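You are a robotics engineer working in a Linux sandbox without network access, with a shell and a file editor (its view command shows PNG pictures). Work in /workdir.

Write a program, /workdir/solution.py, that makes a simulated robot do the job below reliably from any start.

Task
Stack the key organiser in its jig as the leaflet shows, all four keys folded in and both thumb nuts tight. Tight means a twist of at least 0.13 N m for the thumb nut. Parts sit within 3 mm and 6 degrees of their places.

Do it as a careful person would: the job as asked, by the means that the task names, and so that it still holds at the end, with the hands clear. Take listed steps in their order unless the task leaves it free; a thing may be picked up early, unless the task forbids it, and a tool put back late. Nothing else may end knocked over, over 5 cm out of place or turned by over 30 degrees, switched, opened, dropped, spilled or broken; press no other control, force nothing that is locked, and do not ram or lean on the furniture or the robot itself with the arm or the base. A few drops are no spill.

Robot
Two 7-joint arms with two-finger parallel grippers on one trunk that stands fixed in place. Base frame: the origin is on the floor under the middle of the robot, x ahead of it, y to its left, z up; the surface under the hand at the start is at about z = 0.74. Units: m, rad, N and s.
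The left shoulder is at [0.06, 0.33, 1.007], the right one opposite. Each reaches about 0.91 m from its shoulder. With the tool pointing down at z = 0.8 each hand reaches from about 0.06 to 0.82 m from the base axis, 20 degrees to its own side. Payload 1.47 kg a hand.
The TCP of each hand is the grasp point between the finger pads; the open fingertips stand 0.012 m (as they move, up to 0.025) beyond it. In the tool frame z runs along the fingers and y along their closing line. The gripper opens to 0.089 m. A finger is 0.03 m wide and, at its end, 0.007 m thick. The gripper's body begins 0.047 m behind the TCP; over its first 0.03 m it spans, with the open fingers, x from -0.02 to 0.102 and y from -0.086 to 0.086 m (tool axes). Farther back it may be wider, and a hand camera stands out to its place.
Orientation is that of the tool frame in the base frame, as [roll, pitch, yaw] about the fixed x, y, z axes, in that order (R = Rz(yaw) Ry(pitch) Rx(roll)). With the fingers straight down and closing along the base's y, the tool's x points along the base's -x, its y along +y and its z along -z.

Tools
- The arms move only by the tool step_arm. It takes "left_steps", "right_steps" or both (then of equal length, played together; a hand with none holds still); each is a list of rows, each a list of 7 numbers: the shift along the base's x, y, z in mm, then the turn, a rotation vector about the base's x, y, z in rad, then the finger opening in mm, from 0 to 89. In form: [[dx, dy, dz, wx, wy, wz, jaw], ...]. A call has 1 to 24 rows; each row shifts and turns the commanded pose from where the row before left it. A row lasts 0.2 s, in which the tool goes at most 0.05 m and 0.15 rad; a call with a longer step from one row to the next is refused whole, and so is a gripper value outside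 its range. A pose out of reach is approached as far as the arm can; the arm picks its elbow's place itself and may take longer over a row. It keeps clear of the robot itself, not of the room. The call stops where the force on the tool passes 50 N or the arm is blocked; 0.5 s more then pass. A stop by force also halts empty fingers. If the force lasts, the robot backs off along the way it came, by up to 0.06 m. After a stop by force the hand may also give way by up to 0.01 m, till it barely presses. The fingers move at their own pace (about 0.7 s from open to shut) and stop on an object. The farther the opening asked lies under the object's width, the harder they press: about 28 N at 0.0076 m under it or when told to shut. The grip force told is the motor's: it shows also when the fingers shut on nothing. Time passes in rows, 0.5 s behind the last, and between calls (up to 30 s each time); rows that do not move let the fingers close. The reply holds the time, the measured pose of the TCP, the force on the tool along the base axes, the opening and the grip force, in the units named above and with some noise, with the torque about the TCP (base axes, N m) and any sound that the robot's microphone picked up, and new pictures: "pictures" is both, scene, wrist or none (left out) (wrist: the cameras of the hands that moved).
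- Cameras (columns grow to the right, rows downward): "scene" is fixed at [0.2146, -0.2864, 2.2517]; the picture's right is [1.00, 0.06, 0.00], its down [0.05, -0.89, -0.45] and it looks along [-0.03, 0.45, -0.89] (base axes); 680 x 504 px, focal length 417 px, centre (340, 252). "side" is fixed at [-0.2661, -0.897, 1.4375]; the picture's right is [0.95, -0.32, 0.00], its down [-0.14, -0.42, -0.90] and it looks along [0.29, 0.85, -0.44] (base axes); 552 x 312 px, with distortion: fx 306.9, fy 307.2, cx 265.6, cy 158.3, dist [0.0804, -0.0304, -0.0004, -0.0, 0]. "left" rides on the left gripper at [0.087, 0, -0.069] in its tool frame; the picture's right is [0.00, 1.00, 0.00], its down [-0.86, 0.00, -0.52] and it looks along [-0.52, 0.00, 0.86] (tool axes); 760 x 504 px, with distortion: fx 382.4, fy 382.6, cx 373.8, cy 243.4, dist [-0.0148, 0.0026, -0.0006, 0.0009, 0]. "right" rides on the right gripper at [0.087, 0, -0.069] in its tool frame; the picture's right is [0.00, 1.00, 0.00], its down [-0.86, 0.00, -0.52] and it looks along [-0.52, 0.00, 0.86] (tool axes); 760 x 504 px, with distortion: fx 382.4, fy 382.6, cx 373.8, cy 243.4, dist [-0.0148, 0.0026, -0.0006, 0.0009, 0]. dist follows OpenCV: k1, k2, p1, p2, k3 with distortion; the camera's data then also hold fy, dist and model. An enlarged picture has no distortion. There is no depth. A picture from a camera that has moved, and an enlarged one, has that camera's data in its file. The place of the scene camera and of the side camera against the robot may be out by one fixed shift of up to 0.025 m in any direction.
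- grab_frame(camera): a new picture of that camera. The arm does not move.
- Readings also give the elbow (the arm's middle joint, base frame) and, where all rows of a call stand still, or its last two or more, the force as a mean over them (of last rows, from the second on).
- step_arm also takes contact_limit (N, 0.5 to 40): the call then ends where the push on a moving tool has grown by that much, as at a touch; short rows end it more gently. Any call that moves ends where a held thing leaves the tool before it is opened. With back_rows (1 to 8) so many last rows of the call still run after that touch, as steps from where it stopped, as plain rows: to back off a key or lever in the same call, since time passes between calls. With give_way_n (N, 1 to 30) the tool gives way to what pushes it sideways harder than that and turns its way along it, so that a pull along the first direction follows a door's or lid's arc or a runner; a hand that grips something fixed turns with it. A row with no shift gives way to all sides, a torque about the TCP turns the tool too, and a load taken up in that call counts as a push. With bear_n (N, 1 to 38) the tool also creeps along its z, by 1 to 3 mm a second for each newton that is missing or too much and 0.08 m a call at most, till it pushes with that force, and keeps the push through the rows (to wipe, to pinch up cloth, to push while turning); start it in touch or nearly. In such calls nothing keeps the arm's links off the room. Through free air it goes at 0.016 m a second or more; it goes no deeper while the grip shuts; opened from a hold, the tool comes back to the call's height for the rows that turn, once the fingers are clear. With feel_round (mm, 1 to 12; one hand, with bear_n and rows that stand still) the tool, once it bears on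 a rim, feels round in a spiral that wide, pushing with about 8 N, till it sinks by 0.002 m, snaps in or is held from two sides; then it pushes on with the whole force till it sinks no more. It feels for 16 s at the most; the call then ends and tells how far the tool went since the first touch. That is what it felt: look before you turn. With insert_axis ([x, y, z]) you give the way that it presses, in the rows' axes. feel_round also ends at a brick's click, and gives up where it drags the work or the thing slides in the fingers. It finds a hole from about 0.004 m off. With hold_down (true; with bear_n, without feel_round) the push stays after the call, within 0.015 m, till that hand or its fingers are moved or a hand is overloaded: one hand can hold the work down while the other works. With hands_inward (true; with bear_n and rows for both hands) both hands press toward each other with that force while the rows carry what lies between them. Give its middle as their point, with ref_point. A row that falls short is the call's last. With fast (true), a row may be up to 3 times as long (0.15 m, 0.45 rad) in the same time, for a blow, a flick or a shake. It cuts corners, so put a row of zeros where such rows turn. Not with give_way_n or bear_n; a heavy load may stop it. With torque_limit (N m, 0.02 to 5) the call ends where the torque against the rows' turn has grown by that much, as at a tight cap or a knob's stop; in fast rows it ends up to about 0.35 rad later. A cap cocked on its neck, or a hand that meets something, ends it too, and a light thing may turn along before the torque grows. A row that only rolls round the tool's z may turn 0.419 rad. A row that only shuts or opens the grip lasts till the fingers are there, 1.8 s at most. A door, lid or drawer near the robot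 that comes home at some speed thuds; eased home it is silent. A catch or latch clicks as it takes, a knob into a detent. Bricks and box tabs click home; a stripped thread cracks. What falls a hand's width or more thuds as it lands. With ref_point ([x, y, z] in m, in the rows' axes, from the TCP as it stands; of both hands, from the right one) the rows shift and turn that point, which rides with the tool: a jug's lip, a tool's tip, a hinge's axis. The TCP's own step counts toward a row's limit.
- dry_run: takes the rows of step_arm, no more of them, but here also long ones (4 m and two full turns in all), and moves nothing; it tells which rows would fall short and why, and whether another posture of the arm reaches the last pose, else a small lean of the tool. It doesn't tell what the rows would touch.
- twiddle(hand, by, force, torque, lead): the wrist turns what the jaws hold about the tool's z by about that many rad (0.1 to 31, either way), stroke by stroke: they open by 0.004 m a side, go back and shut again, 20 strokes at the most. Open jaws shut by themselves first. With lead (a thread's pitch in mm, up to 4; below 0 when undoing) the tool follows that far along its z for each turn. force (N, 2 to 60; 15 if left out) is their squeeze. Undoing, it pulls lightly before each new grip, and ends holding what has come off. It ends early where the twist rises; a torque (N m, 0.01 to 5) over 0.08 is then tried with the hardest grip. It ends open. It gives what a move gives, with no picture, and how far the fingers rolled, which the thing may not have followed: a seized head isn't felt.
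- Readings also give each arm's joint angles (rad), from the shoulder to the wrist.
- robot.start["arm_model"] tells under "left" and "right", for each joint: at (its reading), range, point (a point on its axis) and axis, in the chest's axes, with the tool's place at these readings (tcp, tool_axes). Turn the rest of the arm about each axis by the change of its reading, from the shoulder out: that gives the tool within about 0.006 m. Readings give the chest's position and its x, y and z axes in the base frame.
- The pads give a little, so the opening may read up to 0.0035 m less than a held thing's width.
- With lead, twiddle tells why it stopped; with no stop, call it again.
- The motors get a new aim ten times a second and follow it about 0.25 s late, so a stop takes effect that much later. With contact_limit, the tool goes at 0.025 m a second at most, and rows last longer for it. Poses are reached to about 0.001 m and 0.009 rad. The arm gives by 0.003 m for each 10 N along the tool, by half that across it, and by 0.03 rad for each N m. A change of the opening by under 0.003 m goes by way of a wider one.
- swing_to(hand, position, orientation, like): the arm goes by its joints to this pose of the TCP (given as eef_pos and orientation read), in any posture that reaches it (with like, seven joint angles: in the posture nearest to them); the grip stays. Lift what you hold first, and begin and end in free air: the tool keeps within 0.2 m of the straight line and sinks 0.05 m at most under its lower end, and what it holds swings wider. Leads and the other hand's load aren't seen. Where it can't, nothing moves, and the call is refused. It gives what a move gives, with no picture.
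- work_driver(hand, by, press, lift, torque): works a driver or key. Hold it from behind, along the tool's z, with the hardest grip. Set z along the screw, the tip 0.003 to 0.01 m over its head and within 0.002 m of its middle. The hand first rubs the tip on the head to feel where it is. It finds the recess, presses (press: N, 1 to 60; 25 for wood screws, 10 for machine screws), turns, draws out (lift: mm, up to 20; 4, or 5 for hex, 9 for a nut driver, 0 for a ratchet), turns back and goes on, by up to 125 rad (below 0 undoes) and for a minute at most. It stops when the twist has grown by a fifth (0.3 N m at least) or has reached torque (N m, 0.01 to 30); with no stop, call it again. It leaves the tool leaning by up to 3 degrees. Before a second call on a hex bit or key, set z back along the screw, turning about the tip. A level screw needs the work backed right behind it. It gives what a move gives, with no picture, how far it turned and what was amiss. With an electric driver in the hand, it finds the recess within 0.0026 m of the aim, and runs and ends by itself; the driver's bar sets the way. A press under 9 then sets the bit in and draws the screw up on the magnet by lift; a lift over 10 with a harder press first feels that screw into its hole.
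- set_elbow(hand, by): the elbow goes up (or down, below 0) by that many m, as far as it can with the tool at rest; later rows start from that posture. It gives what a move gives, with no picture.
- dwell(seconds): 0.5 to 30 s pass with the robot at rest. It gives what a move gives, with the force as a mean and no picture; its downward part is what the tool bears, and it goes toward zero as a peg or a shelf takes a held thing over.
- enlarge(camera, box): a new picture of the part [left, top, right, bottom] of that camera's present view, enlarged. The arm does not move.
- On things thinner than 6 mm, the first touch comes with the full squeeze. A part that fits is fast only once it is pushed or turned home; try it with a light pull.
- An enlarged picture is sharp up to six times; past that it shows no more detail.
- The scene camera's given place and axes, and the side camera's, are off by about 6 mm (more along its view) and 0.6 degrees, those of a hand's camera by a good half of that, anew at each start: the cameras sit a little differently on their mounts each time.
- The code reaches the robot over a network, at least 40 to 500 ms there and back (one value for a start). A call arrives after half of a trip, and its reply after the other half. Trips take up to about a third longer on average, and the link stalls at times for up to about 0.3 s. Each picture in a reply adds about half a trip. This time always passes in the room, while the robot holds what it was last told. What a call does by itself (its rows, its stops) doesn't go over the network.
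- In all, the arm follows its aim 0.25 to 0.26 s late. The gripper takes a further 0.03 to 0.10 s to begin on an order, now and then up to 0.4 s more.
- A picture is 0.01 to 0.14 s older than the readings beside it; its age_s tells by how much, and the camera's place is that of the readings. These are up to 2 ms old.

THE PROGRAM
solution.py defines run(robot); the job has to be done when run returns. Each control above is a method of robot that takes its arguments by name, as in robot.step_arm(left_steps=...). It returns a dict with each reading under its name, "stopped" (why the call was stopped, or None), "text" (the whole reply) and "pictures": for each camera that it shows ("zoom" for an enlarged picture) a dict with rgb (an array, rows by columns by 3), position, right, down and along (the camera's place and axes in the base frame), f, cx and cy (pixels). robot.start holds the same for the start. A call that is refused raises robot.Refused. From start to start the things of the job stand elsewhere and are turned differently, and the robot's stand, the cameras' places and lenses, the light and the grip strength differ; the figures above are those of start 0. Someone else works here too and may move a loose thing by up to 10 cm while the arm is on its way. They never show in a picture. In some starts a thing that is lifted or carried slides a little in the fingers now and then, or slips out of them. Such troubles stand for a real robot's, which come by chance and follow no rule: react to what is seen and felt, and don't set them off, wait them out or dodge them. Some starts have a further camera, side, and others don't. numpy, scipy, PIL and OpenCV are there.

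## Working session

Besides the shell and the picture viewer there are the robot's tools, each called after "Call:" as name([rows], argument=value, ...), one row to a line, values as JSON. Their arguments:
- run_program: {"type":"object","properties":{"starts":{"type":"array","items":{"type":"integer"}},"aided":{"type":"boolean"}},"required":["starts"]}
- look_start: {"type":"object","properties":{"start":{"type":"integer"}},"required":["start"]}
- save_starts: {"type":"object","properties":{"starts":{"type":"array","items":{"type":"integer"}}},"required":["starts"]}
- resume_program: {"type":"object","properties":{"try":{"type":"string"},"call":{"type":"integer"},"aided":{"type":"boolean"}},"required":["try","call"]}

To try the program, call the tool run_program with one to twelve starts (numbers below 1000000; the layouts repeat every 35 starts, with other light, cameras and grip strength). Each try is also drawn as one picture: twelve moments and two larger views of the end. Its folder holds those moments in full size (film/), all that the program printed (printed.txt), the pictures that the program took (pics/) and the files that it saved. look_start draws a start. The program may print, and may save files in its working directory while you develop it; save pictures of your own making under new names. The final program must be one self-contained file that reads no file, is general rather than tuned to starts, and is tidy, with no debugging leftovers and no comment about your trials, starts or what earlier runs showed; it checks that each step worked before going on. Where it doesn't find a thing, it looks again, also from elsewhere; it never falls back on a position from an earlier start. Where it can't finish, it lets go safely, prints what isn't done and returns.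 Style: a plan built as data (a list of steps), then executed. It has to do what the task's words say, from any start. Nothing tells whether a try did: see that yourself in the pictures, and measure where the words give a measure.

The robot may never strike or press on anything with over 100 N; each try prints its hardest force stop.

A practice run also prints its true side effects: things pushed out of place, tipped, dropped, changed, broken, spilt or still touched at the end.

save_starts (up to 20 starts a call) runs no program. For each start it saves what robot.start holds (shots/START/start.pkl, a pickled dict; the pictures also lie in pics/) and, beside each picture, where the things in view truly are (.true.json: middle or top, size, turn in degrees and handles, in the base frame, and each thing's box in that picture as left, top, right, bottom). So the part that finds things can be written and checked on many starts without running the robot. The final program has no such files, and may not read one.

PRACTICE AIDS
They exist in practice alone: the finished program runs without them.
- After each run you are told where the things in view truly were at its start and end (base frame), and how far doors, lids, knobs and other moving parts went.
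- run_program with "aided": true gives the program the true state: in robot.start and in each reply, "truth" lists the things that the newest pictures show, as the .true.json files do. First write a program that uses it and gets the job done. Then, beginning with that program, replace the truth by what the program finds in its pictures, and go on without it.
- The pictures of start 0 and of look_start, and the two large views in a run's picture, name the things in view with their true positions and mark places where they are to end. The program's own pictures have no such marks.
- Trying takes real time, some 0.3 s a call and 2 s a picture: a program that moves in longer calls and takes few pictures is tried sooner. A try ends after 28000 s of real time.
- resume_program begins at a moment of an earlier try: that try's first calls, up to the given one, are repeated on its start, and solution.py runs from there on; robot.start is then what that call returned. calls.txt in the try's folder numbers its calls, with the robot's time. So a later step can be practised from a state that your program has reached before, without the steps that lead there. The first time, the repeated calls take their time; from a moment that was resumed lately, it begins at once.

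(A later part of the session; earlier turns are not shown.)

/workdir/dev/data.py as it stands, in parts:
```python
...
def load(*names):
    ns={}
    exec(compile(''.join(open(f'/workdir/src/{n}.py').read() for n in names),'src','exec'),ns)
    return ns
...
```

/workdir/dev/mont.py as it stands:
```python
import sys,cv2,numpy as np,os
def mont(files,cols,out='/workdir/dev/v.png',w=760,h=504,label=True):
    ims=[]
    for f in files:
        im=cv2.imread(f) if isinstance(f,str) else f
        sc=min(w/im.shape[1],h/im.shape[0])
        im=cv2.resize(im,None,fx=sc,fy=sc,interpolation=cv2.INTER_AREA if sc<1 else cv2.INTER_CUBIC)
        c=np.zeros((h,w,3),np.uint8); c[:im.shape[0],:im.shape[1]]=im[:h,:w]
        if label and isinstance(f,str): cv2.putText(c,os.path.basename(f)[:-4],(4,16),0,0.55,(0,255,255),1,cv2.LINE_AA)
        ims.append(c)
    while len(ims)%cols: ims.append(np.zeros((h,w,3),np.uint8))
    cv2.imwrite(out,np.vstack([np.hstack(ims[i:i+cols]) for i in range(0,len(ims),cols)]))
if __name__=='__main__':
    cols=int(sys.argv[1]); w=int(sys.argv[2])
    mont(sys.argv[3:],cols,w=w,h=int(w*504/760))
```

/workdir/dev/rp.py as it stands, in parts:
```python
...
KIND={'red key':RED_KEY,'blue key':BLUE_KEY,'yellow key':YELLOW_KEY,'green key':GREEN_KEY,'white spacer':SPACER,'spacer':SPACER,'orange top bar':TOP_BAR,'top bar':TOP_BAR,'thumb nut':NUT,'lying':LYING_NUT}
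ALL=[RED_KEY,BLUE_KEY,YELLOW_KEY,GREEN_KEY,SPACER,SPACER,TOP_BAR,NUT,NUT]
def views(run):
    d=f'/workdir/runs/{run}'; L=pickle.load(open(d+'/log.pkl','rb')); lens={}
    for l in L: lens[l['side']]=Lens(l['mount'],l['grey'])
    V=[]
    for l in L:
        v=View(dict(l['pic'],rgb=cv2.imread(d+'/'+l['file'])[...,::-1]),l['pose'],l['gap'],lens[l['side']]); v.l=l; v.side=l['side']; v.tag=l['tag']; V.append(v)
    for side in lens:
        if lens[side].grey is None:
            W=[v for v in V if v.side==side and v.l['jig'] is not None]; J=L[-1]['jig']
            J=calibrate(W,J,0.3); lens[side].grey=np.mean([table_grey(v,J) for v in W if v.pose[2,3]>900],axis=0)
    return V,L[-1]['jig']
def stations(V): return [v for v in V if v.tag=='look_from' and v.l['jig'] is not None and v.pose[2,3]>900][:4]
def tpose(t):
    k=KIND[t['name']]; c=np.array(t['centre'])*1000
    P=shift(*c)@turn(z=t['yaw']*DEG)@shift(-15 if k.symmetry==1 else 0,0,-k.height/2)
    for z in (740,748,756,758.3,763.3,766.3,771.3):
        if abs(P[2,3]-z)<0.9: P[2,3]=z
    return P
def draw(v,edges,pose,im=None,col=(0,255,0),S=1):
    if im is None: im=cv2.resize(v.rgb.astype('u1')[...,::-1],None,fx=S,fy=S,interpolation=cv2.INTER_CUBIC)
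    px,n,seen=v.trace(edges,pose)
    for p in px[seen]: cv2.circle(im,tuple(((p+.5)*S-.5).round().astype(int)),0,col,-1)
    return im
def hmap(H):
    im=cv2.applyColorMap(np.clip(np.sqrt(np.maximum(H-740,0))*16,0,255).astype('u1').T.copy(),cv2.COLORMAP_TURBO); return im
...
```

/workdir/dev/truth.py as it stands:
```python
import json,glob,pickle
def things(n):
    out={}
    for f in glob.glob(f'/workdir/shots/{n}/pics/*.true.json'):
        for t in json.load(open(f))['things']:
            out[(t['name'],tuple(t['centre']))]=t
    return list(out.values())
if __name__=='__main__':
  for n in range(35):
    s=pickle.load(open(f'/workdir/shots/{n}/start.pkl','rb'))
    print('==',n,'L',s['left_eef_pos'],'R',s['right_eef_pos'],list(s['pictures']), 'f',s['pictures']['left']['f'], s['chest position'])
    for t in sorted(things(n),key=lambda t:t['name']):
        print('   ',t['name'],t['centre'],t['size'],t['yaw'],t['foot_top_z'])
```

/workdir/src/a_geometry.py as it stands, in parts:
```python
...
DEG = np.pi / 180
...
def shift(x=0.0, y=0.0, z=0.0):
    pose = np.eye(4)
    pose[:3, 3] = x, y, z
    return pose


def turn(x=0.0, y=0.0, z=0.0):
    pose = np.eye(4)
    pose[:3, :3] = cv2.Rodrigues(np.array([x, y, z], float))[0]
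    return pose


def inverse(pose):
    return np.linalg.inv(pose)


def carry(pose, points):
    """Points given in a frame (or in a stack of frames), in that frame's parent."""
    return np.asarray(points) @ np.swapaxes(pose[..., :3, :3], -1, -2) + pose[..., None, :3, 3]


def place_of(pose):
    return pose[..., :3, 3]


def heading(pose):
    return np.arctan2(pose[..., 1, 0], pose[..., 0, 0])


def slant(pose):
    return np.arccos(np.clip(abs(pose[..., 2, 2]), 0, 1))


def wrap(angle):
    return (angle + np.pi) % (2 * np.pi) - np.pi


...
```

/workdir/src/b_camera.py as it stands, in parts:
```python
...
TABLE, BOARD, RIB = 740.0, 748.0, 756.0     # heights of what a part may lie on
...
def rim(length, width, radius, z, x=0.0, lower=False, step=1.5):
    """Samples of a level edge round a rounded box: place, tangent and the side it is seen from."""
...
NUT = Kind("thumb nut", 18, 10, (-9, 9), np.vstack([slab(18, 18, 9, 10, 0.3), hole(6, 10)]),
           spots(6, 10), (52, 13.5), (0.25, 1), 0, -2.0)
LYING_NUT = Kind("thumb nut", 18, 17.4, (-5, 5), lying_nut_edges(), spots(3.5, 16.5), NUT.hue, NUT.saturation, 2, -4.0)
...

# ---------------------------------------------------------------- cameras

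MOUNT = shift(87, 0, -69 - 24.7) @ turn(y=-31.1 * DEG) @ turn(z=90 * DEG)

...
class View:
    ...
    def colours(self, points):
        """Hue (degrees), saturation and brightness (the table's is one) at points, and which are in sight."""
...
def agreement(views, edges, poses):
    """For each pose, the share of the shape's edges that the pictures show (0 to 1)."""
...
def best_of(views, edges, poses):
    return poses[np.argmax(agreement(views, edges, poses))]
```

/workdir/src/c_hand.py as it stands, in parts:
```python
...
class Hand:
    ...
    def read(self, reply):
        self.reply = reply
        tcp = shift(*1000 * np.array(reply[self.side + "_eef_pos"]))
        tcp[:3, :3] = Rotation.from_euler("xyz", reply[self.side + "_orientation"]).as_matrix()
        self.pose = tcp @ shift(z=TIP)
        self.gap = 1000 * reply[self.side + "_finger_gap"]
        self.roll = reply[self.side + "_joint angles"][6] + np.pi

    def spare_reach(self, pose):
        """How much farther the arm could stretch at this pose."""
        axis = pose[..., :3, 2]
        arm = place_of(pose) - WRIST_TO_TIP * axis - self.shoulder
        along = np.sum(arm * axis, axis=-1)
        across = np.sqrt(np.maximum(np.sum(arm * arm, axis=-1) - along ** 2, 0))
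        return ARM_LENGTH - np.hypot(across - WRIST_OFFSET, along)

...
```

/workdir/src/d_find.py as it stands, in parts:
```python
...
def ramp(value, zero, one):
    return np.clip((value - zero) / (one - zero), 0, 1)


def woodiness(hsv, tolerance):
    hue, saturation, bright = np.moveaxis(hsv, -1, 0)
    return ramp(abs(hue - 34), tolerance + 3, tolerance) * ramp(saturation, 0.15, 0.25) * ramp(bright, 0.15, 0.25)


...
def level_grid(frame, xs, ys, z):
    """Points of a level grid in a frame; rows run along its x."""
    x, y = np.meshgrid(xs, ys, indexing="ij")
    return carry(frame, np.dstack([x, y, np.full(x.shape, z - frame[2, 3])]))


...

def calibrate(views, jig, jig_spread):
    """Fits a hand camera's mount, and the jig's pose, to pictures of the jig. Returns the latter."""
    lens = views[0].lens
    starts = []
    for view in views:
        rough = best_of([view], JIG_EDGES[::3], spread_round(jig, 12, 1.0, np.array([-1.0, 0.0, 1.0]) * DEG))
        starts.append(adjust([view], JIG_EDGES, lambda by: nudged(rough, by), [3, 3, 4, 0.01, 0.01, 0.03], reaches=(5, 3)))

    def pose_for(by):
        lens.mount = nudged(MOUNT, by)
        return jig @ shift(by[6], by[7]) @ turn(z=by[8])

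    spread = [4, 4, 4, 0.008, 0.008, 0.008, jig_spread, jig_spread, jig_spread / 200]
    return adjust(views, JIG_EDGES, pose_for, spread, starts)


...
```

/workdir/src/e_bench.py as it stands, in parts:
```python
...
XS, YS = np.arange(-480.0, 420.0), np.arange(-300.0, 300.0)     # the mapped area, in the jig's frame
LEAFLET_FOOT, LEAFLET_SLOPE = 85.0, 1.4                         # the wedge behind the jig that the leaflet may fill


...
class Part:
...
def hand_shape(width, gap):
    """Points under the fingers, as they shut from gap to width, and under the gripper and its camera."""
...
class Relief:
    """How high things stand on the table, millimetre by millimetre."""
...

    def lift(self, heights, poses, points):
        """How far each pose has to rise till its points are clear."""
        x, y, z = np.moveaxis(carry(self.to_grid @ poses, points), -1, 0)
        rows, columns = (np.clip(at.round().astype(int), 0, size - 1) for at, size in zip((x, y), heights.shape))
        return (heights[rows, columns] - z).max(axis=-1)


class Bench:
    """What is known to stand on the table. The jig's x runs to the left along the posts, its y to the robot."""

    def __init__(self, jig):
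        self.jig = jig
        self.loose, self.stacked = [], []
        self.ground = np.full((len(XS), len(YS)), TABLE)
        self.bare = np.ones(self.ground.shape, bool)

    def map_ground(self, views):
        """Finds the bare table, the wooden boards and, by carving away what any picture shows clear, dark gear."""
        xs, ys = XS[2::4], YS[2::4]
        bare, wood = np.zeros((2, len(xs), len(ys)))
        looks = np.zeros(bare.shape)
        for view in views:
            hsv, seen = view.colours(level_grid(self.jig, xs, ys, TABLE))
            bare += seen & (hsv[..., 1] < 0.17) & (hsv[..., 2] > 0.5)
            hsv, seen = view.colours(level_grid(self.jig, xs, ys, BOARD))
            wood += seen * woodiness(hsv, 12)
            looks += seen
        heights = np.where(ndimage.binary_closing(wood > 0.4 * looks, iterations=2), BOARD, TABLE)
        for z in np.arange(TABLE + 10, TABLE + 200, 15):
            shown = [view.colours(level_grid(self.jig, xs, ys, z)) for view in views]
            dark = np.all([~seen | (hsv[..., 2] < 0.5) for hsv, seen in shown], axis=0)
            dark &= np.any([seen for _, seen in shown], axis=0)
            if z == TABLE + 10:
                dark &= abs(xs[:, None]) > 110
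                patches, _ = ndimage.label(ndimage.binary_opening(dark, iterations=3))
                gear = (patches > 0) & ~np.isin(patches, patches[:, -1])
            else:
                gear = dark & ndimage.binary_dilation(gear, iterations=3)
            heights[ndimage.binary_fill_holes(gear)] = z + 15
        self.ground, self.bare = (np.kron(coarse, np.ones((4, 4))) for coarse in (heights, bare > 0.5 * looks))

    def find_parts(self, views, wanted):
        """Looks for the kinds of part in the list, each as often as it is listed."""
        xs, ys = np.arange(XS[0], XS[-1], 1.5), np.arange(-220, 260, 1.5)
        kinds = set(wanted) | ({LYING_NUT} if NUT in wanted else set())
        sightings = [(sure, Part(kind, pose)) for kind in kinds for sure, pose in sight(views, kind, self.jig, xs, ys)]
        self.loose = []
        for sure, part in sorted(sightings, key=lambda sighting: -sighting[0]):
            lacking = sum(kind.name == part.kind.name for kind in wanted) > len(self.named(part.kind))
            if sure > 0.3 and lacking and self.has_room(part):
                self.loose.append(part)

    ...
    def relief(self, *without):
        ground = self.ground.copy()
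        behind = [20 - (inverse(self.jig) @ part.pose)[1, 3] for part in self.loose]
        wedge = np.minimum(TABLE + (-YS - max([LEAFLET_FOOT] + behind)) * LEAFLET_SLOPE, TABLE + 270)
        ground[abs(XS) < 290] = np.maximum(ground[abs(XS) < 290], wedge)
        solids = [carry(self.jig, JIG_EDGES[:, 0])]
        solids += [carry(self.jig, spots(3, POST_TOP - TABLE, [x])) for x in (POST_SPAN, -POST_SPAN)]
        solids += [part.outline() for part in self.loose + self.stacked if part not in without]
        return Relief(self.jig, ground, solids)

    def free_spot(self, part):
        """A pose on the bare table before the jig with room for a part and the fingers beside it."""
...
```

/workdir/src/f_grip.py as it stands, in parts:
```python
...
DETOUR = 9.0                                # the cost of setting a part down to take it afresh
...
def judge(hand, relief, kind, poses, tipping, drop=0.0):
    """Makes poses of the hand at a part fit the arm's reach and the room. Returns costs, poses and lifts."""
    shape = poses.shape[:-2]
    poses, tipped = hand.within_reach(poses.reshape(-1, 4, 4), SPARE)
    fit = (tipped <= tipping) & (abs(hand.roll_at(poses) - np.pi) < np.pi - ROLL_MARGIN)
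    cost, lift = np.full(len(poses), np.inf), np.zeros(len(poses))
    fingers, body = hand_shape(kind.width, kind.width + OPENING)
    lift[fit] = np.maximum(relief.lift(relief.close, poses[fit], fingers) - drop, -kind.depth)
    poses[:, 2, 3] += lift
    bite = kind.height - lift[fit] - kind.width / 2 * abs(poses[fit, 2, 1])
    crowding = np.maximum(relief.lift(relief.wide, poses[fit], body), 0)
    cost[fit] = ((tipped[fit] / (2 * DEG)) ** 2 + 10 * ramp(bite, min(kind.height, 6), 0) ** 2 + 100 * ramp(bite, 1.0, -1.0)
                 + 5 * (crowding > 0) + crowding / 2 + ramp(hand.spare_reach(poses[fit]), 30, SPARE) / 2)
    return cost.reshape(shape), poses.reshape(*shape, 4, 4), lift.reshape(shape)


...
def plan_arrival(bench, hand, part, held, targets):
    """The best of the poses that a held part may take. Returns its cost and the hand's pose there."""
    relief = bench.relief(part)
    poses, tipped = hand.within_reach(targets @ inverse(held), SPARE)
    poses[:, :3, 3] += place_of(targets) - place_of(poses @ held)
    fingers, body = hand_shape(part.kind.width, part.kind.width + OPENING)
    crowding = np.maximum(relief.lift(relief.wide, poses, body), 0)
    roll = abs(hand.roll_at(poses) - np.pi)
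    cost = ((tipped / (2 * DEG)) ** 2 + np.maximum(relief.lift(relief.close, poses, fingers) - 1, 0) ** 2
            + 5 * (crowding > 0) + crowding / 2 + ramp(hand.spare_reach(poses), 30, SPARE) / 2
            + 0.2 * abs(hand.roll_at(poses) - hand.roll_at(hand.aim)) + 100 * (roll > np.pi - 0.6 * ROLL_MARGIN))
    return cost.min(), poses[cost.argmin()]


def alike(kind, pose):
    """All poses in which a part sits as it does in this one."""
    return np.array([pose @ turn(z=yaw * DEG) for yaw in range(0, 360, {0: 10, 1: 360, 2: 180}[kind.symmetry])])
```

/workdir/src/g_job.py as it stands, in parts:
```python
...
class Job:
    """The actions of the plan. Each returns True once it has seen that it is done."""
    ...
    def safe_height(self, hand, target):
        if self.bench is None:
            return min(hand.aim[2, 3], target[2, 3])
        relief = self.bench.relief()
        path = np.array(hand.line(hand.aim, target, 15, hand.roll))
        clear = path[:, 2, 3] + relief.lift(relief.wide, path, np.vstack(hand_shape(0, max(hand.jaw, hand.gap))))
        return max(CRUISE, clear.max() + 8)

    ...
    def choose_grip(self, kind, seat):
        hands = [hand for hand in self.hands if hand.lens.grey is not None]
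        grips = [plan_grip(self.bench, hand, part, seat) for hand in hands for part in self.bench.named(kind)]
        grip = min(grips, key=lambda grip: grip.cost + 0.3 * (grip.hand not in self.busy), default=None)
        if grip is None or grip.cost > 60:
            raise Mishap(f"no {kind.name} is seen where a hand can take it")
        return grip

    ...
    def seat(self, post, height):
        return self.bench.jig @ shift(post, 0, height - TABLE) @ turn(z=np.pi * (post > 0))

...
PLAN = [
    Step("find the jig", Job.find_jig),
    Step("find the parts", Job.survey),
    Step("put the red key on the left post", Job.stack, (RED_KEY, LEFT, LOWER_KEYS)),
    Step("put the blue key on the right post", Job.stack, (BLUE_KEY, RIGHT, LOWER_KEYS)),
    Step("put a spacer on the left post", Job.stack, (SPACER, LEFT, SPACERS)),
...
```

View /workdir/dev/v.png

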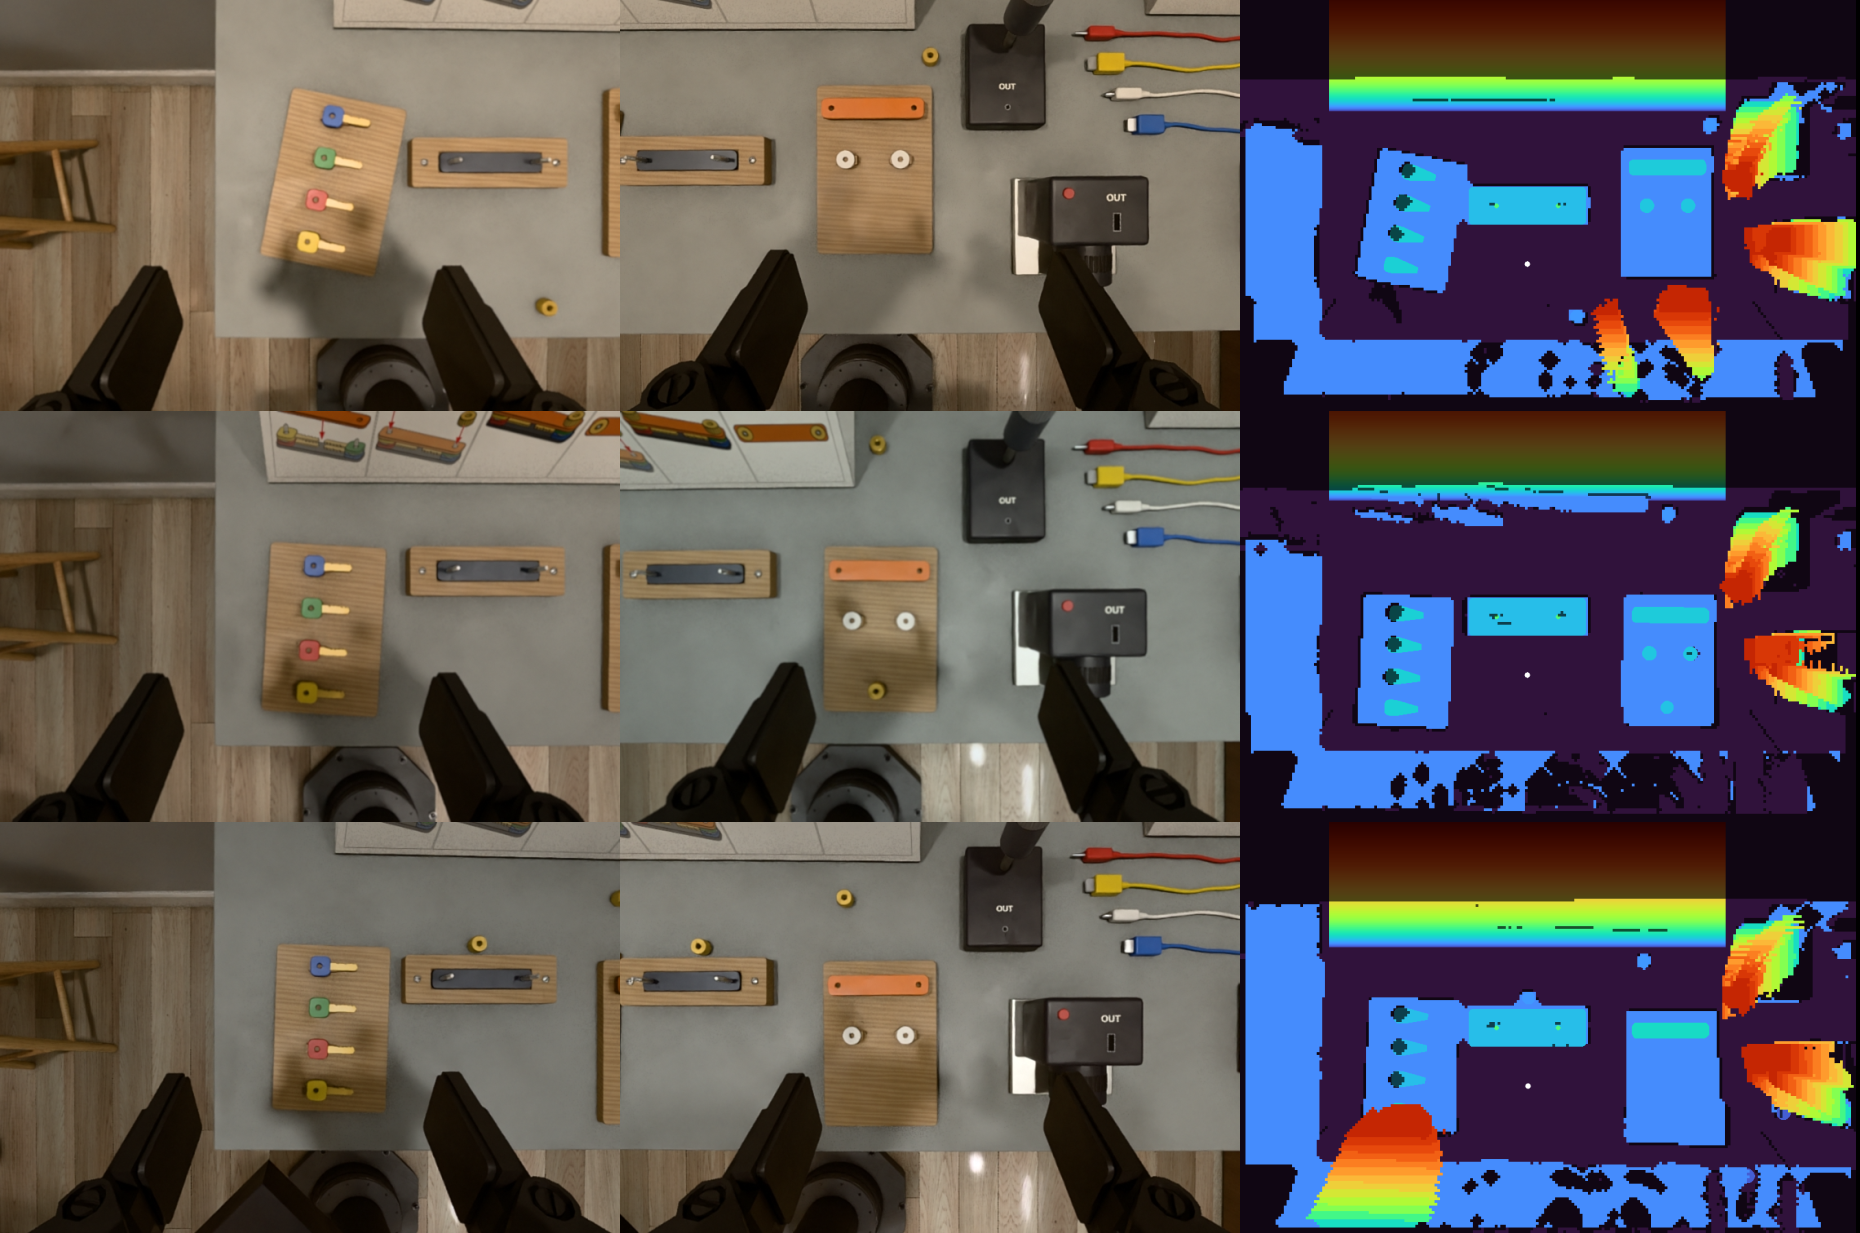

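```bash
cd /workdir; python3 - <<'E'
p='/workdir/src/b_camera.py'; s=open(p).read()
s=s.replace('''

# ---------------------------------------------------------------- cameras''','''
LEAFLET_WIDTH, LEAFLET_LENGTH, LEAFLET_SLOPE = 420, 328, 54 * DEG       # its frame is in the middle of its foot
LEAFLET_EDGES = (rim(LEAFLET_WIDTH, LEAFLET_LENGTH, 0.5, 0, step=6) - [[0, LEAFLET_LENGTH / 2, 0], [0] * 3, [0] * 3]
                 ) @ turn(x=LEAFLET_SLOPE)[:3, :3]
LEAFLET_EDGES = LEAFLET_EDGES[LEAFLET_EDGES[:, 0, 2] < 60]


# ---------------------------------------------------------------- cameras''')
open(p,'w').write(s)

p='/workdir/src/e_bench.py'; s=open(p).read()
s=s.replace('''LEAFLET_FOOT, LEAFLET_SLOPE = 85.0, 1.4                         # the wedge behind the jig that the leaflet may fill
''','''GEAR_HEIGHT = 170.0                                             # what is allowed for other people's things
''')
i=s.index('    def lift('); j=s.index('class Bench')
s=s[:i]+'''    def depths(self, heights, poses, points):
        """How deep in the relief each point lies at each pose."""
        x, y, z = np.moveaxis(carry(self.to_grid @ poses, points), -1, 0)
        rows, columns = (np.clip(at.round().astype(int), 0, size - 1) for at, size in zip((x, y), heights.shape))
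        return heights[rows, columns] - z

    def lift(self, poses, fingers):
        """How far each pose has to rise till the fingers are clear."""
        return self.depths(self.close, poses, fingers).max(axis=-1)

    def crowding(self, poses, body):
        """A cost for coming near to things with the gripper's body."""
        near, inside = ((self.depths(heights, poses, body) > 0).sum(axis=-1) for heights in (self.wide, self.close))
        return 2 * np.sqrt(near) + 5 * np.sqrt(inside)


'''+s[j:]
i=s.index('    def map_ground('); j=s.index('    def find_parts')
s=s[:i]+'''    def map_ground(self, views):
        """Finds the bare table, the wooden boards, the leaflet and dark gear that stands about."""
        grid = level_grid(self.jig, XS[1::2], YS[1::2], BOARD)
        hsv, seen = map(np.array, zip(*[view.colours(grid) for view in views]))
        looks = seen.sum(axis=0)
        bare = (seen & (hsv[..., 1] < 0.17) & (hsv[..., 2] > 0.5)).sum(axis=0) > 0.5 * looks
        wood = ndimage.binary_closing((seen * woodiness(hsv, 12)).sum(axis=0) > 0.4 * looks, iterations=3)
        gear = (~seen | (hsv[..., 2] < 0.5) & (hsv[..., 1] < 0.4)).all(axis=0) & (looks > 0)
        front = np.flatnonzero(bare[abs(XS[1::2]) < 150].mean(axis=0) > 0.5).max(initial=0)
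        gear[:, front:] = gear[abs(XS[1::2]) < 110] = False
        gear = ndimage.binary_opening(ndimage.binary_fill_holes(gear), iterations=7)
        heights = np.select([gear, wood], [TABLE + GEAR_HEIGHT, BOARD], TABLE)
        self.ground, self.bare = (np.kron(coarse, np.ones((2, 2))) for coarse in (heights, bare))
        x, y, _ = np.moveaxis(level_grid(inverse(spot_leaflet(views, self.jig)) @ self.jig, XS, YS, TABLE), -1, 0)
        slope = np.minimum((5 - y) * np.tan(LEAFLET_SLOPE), LEAFLET_LENGTH * np.sin(LEAFLET_SLOPE) + 5)
        self.ground = np.maximum(self.ground, TABLE + slope * (abs(x) < LEAFLET_WIDTH / 2 + 5))

'''+s[j:]
i=s.index('        ground = self.ground.copy()\n        behind'); j=s.index('        solids = [carry(self.jig, JIG')
s=s[:i]+s[j:]
s=s.replace("Relief(self.jig, ground, solids)","Relief(self.jig, self.ground, solids)")
open(p,'w').write(s)

p='/workdir/src/d_find.py'; s=open(p).read()
s=s.replace('''def calibrate(''','''def spot_leaflet(views, jig):
    """The pose of the leaflet that leans behind the jig: first the line of its foot, then its ends."""
    foot = LEAFLET_EDGES[:, 0, 2] < 0.1
    lines = np.array([jig @ shift(y=-y) @ turn(z=yaw * DEG) for y in np.arange(60, 220, 1.5) for yaw in np.arange(-12, 12, 0.5)])
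    line = best_of(views, LEAFLET_EDGES[foot], lines)
    poses = np.array([line @ shift(x, y) for x in np.arange(-150, 150, 1.0) for y in (0, 3, 6)])
    return best_of(views, LEAFLET_EDGES[~foot], poses)


def calibrate(''')
open(p,'w').write(s)

p='/workdir/src/f_grip.py'; s=open(p).read()
s=s.replace("relief.lift(relief.close, ","relief.lift(")
s=s.replace("    crowding = np.maximum(relief.lift(relief.wide, poses[fit], body), 0)\n","").replace("+ 5 * (crowding > 0) + crowding / 2 + ramp(hand.spare_reach(poses[fit])","+ relief.crowding(poses[fit], body) + ramp(hand.spare_reach(poses[fit])")
s=s.replace("    crowding = np.maximum(relief.lift(relief.wide, poses, body), 0)\n","").replace("5 * (crowding > 0) + crowding / 2","relief.crowding(poses, body)")
open(p,'w').write(s)
p='/workdir/src/g_job.py'; s=open(p).read()
s=s.replace("relief.lift(relief.wide, path, np.vstack(hand_shape(0, max(hand.jaw, hand.gap))))","relief.depths(relief.wide, path, points).max(axis=1)").replace("        clear = path[:, 2, 3]","        points = np.vstack(hand_shape(0, max(hand.jaw, hand.gap)))\n        clear = path[:, 2, 3]")
open(p,'w').write(s)
p='/workdir/dev/rp.py'; s=open(p).read()
s=s.replace("J=calibrate(W,J,0.3)","J=calibrate(W,J,0.3 if len(lens)>1 else 10); L[-1]['jig']=J")
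open(p,'w').write(s)
E
cat > dev/t_map.py <<'E'
from rp import *
ims=[]
for run in sys.argv[1:]:
    V,J=views(run); S=stations(V); b=Bench(J); t=time.time(); b.map_ground(S); t1=time.time(); Lf=spot_leaflet(S,J)
    print(run,round(t1-t,1),place_of(inverse(J)@Lf),heading(inverse(J)@Lf)/DEG,agreement(S,LEAFLET_EDGES,Lf))
    im=hmap(b.relief().heights); im[(b.bare.T==0)&(b.ground.T==740)]//=3
    ims+=[cv2.dilate(draw(S[1],LEAFLET_EDGES,Lf),np.ones((2,2))),cv2.dilate(draw(S[3],LEAFLET_EDGES,Lf),np.ones((2,2))),im[:,::-1].copy()]
mont(ims,3,w=500,h=331)
E
cd dev; python3 t_map.py 016_start48 016_start61 016_start66 016_start43
```

```text
016_start48 0.5 [ -41.  -151.1    0. ] -0.5 0.823400850727194
016_start61 0.4 [ 33.  -97.5   0. ] -1.2985307998435811e-17 0.2399744196979836
016_start66 0.5 [ -47.9 -140.2    0. ] -0.9999999999999982 0.4107686463645799
016_start43 0.4 [  30.1 -131.     0. ] -1.0 0.24825278272139548
```

View /workdir/dev/v.png

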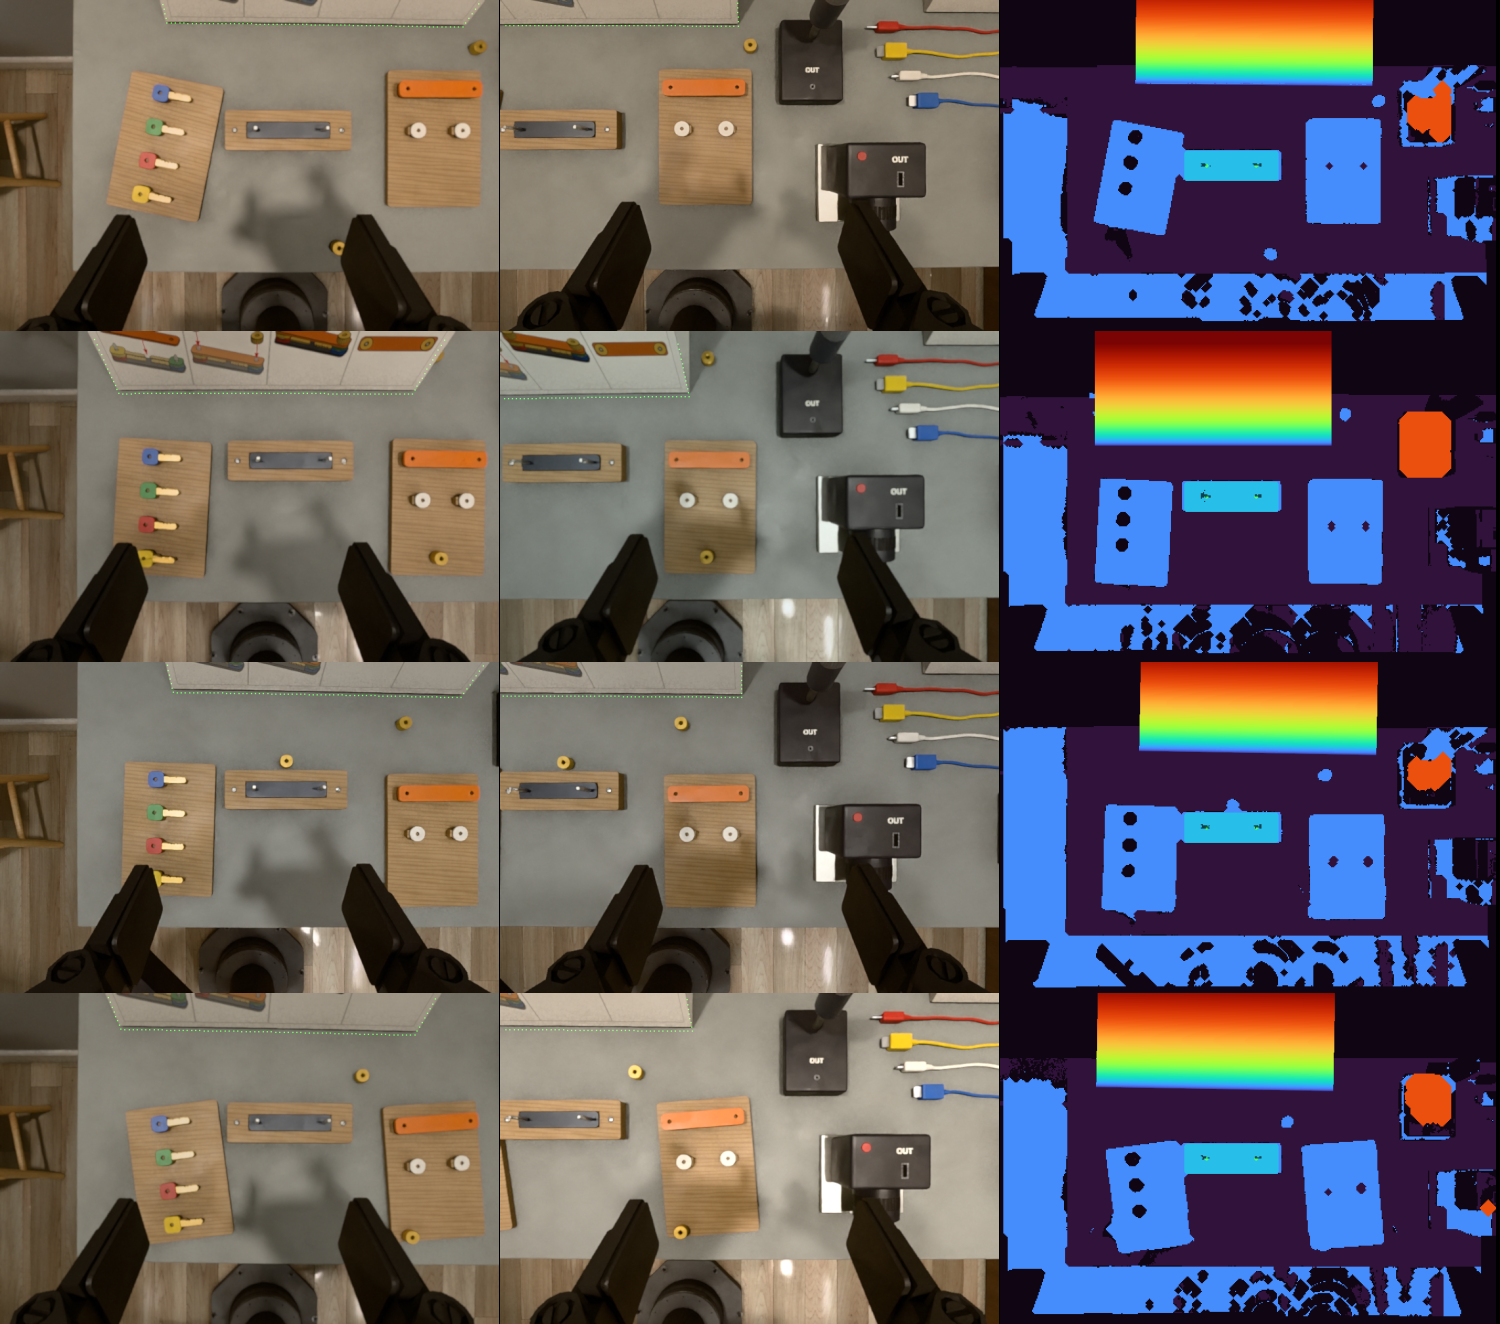

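```bash
cd /workdir; python3 - <<'E'
p='/workdir/src/e_bench.py'; s=open(p).read()
s=s.replace("gear = (~seen | (hsv[..., 2] < 0.5) & (hsv[..., 1] < 0.4)).all(axis=0)","gear = (~seen | (hsv[..., 2] < 0.72) & (hsv[..., 1] * hsv[..., 2] < 0.2)).all(axis=0)")
s=s.replace('''        front = np.flatnonzero(bare[abs(XS[1::2]) < 150].mean(axis=0) > 0.5).max(initial=0)
        gear[:, front:] = gear[abs(XS[1::2]) < 110] = False
''','''        front = np.flatnonzero(bare[abs(XS[1::2]) < 150].mean(axis=0) > 0.5).max(initial=0)
        gear[:, front:] = gear[abs(XS[1::2]) < 110] = False
''').replace("ndimage.binary_fill_holes(gear), iterations=7)","ndimage.binary_fill_holes(gear), np.ones((15, 15)))")
open(p,'w').write(s)
E
cd dev; cat > t_map.py <<'E'
from rp import *
ims=[]
for run in sys.argv[1:]:
    V,J=views(run); S=stations(V); b=Bench(J); b.map_ground(S)
    im=hmap(b.relief().heights); im[(b.bare.T==0)&(b.ground.T==740)]//=3
    ims+=[im[:,::-1].copy()]
mont(ims,4,w=400,h=266)
E
python3 t_map.py 016_start48 016_start61 016_start66 016_start43
cat summ.py; python3 - <<'E'
import json
T=json.load(open('/workdir/shots/13/pics/000_scene.true.json')) if 0 else None
import glob; f=glob.glob('/workdir/shots/13/pics/*scene*.true.json')[0]; T=json.load(open(f)); 
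for t in (T if isinstance(T,list) else T['things']):
    if t['name'] in('camera','microphone','leaflet','ribbed beech board'): print({k:v for k,v in t.items() if k!='box'})
E
```

```text
import sys; sys.path.insert(0,'dev')
from truth import *
for n in range(35):
    s=pickle.load(open(f'/workdir/shots/{n}/start.pkl','rb'))
    T=things(n)
    g=lambda nm:[t for t in T if t['name']==nm]
    f=lambda t:'(%d,%d %d)'%(t['centre'][0]*1000,t['centre'][1]*1000,t['yaw'])
    print(n,'jig',*[f(t) for t in g('bottom bar')],'blue',*[f(t) for t in g('blue key')],'yel',*[f(t) for t in g('yellow key')],'bar',*[f(t) for t in g('orange top bar')],'nuts',*['(%d,%d,%d t%s)'%(*[1000*c for c in t['centre']],t['tilt']) for t in g('thumb nut')],'R',[int(1000*c) for c in s['right_eef_pos']],'side' in s['pictures'], round(s['pictures']['left']['f']),round(s['pictures']['right']['f']))
{'name': 'camera', 'centre': [0.605, -0.355, 0.781], 'size': [0.116, 0.11, 0.082], 'yaw': -90.0, 'tilt': 0, 'foot_top_z': [0.74, 0.822]}
{'name': 'ribbed beech board', 'centre': [0.67, -0.14, 0.748], 'size': [0.13, 0.19, 0.016], 'yaw': -90.0, 'tilt': 0, 'foot_top_z': [0.74, 0.756]}
{'name': 'ribbed beech board', 'centre': [0.659, 0.235, 0.748], 'size': [0.13, 0.19, 0.016], 'yaw': -101.0, 'tilt': 0, 'foot_top_z': [0.74, 0.756]}
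{'name': 'microphone', 'centre': [0.77, -0.285, 0.82], 'size': [0.084, 0.11, 0.16], 'yaw': -90.0, 'tilt': 0, 'foot_top_z': [0.74, 0.9]}
```

View /workdir/dev/v.png

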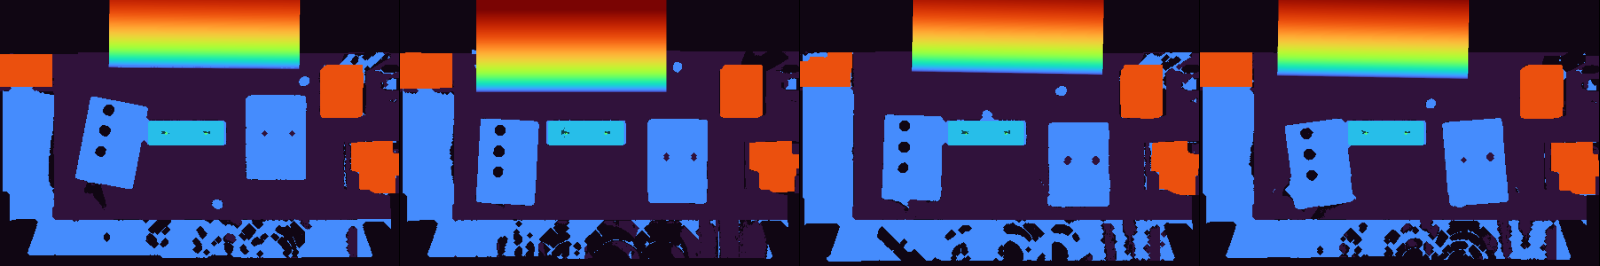

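```bash
cd /workdir; sed -i 's/wood = ndimage.binary_closing((seen \* woodiness(hsv, 12)).sum(axis=0) > 0.4 \* looks, iterations=3)/wood = ndimage.binary_closing((seen * woodiness(hsv, 12)).sum(axis=0) > 0.4 * looks, np.ones((5, 5)))/' src/e_bench.py; cat dev/truth.py; cd dev; cat > t_plan.py <<'E'
from rp import *
from truth import things
import re
JIG={6:(680,115),20:(680,65),22:(730,15),26:(730,15),27:(680,165),31:(506,456),32:(730,115)}
def bench_of(n):
    T=things(n); bb=[t for t in T if t['name']=='bottom bar']
    J=shift(*(np.array(bb[0]['centre'][:2])*1000 if bb else JIG[n]),740)@turn(z=(135 if n==31 else 90)*DEG)
    b=Bench(J); b.bare[:,YS>205]=False
    def box(c,yaw,size,top):
        g=level_grid(inverse(shift(*c)@turn(z=yaw))@J,XS,YS,740); m=(abs(g[...,0])<size[0]/2)&(abs(g[...,1])<size[1]/2); b.ground[m]=np.maximum(b.ground[m],top); b.bare[m]=False; return g,m
    for t in T:
        c=[t['centre'][0]*1000,t['centre'][1]*1000,0]
        if t['name']=='ribbed beech board': box(c,t['yaw']*DEG,(130,190),748)
        if t['name']=='leaflet':
            Lf=shift(*c)@turn(z=heading(J)+wrap(2*(t['yaw']*DEG-heading(J)))/2)@shift(0,96); g=level_grid(inverse(Lf)@J,XS,YS,740)
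            b.ground=np.maximum(b.ground,740+np.minimum((5-g[...,1])*1.376,270)*(abs(g[...,0])<215))
        if t['name'] in KIND:
            P=tpose(t); k=KIND[t['name']]
            if t['tilt']>45: k=LYING_NUT; P=shift(*c[:2],740)
            b.loose.append(Part(k,P))
    box([*carry(J,[[-350,-85,0]])[0][:2],0],heading(J),(90,115),910); box([*carry(J,[[-440,75,0]])[0][:2],0],heading(J),(110,110),910)
    return b,any(t['name']=='leaflet' for t in T)
def short(g):
    G=inverse(g.held); p=np.arcsin(np.clip(-G[2,0],-1,1))/DEG
    return f"{g.hand.side[0].upper()}{p:.0f}"+(f"/{abs(np.arcsin(g.pose[2,1]))/DEG:.0f}" if abs(g.pose[2,1])>0.02 else '')+(f"x{g.held[0,3]:.0f}" if abs(g.held[0,3])>2.5 else '')+(f"({g.cost-(0 if g.direct else DETOUR):.0f})" if g.cost-(0 if g.direct else DETOUR)>4 else '')
for n in map(int,sys.argv[1:]) if sys.argv[1:] else range(35):
    job=Job(FakeRobot,ALL); job.bench,lf=bench_of(n); b=job.bench; out=[]
    for h in job.hands: h.lens.grey=1 if (n!=31 or h.side=='left') else None
    for st in PLAN:
        if st.action is not Job.stack: continue
        kind,post,z=st.arguments; seat=job.seat(post,z); s=kind.name[:2]+':'
        for k in range(3):
            try: g=job.choose_grip(kind,seat)
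            except Mishap as m: s+='FAIL'; break
            s+=short(g); job.busy=[g.hand]; g.hand.aim=g.pose; part=g.part
            if g.direct:
                c,p=plan_arrival(b,g.hand,part,g.held,alike(kind,seat)); tilt=slant(p@g.held)/DEG
                s+=(f'[c{c:.0f}]' if c>4 else '')+(f'[t{tilt:.0f}]' if tilt>1.5 else ''); part.pose=seat; b.loose.remove(part); b.stacked.append(part); break
            spot,mid=b.free_spot(part); part.pose=spot@shift(-mid); s+='>'
            if part.kind is LYING_NUT: part.kind=NUT
        out.append(s)
    print(n,'' if lf else 'noleaf',' '.join(out),flush=True)
E
time python3 t_plan.py
```

```text
import json,glob,pickle
def things(n):
    out={}
    for f in glob.glob(f'/workdir/shots/{n}/pics/*.true.json'):
        for t in json.load(open(f))['things']:
            out[(t['name'],tuple(t['centre']))]=t
    return list(out.values())
if __name__=='__main__':
  for n in range(35):
    s=pickle.load(open(f'/workdir/shots/{n}/start.pkl','rb'))
    print('==',n,'L',s['left_eef_pos'],'R',s['right_eef_pos'],list(s['pictures']), 'f',s['pictures']['left']['f'], s['chest position'])
    for t in sorted(things(n),key=lambda t:t['name']):
        print('   ',t['name'],t['centre'],t['size'],t['yaw'],t['foot_top_z'])
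0 noleaf re:L0 bl:L0 sp:L-9x4 sp:R-3x4 ye:L0 gr:L0 to:R-9 th:L0 th:L-3
1 noleaf re:L-3 bl:L-12x-4 sp:R-3 sp:R0 ye:L-3 gr:L-12 to:R0 th:R-3 th:L-3(4)[c4][t4]
2 noleaf re:L0 bl:L0 sp:L0 sp:L0 ye:L0 gr:L0 to:L-6 th:L0 th:R3[t3]
3 noleaf re:L0 bl:L0 sp:L-9 sp:R-6 ye:L0 gr:L0 to:R-18x5 th:L0 th:L-3
4 noleaf re:L0 bl:L0 sp:L-6 sp:R-3 ye:L0 gr:L0 to:R-9 th:L0 th:L-3
5 noleaf re:L-3 bl:L-12x-4 sp:R-3 sp:R0 ye:R-6 gr:L-12 to:R0 th:R-3 th:L-6x-8>R0
6 noleaf re:L0 bl:L0 sp:L-9 sp:R-9 ye:L0 gr:L0 to:R-18/3x4(7) th:L0 th:L-21>L0
7 noleaf re:L-3 bl:L-12x-4 sp:R-3 sp:R0 ye:R-3 gr:L-12 to:R0 th:R-3 th:R0x-4>R0
8 noleaf re:L-6 bl:L-21x-8(8)[t3] sp:L-15 sp:R-9 ye:L-6 gr:L-21x8(5) to:R-18x5 th:L-3 th:R-15>R-3[t2]
9 noleaf re:L0 bl:L0 sp:L-9 sp:R-3 ye:L0 gr:L0 to:R-9 th:L0 th:L-3
10 noleaf re:L0 bl:L3 sp:R-6 sp:R0 ye:L0 gr:L3 to:R-6 th:R-3 th:R-3
11 noleaf re:L-3 bl:L-12x-4 sp:R-3 sp:R0 ye:L-3 gr:L-12 to:R0 th:R-3 th:R0
12 noleaf re:L0 bl:L-3 sp:L-12x8 sp:R-12x8 ye:L0 gr:L-3 to:R-24/6x-4(15)>L0 th:L0 th:L-3
13 noleaf re:L0 bl:L0 sp:L-9x4 sp:R-3x4 ye:L0 gr:L0 to:R-9 th:L0 th:R27x3(15)>R-3
14 noleaf re:L-3 bl:L-12x-4 sp:R-3 sp:R0 ye:R-6 gr:L-12 to:R0 th:R-3 th:R-6x-4>R0
15 noleaf re:L0 bl:L0 sp:L0 sp:L0 ye:L0 gr:L0 to:L0 th:L0 th:L0
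16 noleaf re:L0 bl:L3 sp:L-6 sp:L-9 ye:L0 gr:L3 to:R-6>L0 th:L0 th:R-24x-6(5)>L-3
17 noleaf re:L0 bl:L0 sp:L-6 sp:R-9 ye:L0 gr:L0 to:R-18 th:L0 th:L-3
18 noleaf re:L0 bl:L-3 sp:L-9 sp:R0 ye:L0 gr:L-6 to:R-3 th:L0 th:R0
19 noleaf re:L-3 bl:L-12x-4 sp:R-3 sp:R0 ye:R-6 gr:L-12 to:R0 th:R-3 th:R-3
20 noleaf re:L0 bl:L0 sp:L-12 sp:R-3 ye:L0 gr:L0 to:R-9 th:L0 th:L0
21 noleaf re:L0 bl:L0 sp:L-9 sp:R-3 ye:L0 gr:L0 to:R-9 th:L0 th:L0
22 noleaf re:L-6 bl:L-9>R-9x-4[t2] sp:R-15x-8 sp:R-9 ye:L-6 gr:L0>R-9x-4[t2] to:R-18x5 th:L-3 th:R-3[t2]
23 noleaf re:L-3 bl:L-9/2(4)[t2] sp:R-3 sp:R0 ye:L-3 gr:L-12 to:R0 th:R-3 th:R-6x-8>R0
24 noleaf re:L-3 bl:L-12x-4 sp:R-3 sp:R0 ye:L-3 gr:L-12 to:R0 th:R-3 th:R0
25 noleaf re:L0 bl:L3 sp:L-3 sp:R0 ye:L0 gr:L3 to:R-3 th:L0 th:R-3
26 noleaf re:L-6 bl:L-24x-8(7) sp:L-15x8 sp:R-9 ye:L-6 gr:L-21x8(5) to:R-18x5 th:L-3(6) th:R-27x-7(9)>R-3[t2]
27 noleaf re:L0 bl:L0 sp:L-3 sp:L6 ye:L0 gr:L0 to:L-24/2x5(6) th:FAIL th:FAIL
28 noleaf re:L0 bl:L0 sp:L-9x4 sp:R-3x4 ye:L0 gr:L0 to:R-9 th:L-3 th:R3(12)
29 noleaf re:L-3 bl:L-12x-4 sp:R-3 sp:R0 ye:L-3 gr:L-12 to:R0 th:R-3 th:R0
30 noleaf re:L0 bl:L0 sp:L-9x4 sp:R-3x4 ye:L0 gr:L0 to:R-9 th:L0 th:L-9>L0
31 noleaf re:L0 bl:L0 sp:L0 sp:L0 ye:L0 gr:L0 to:L0 th:L0 th:L0x-4>L0
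32 noleaf re:L0 bl:L-3 sp:L-6 sp:L-12 ye:L0 gr:L-3 to:R-3>L0 th:L-3 th:R15x-3>L-3
33  re:L0 bl:L0 sp:L-12 sp:R-3 ye:L0 gr:L0 to:R-9 th:L0 th:R3
34 noleaf re:L0 bl:L0 sp:L0 sp:L-6 ye:L0 gr:L0 to:L-15x9 th:L0 th:L0
real	0m46.151s
user	0m42.192s
sys	0m4.126s
```

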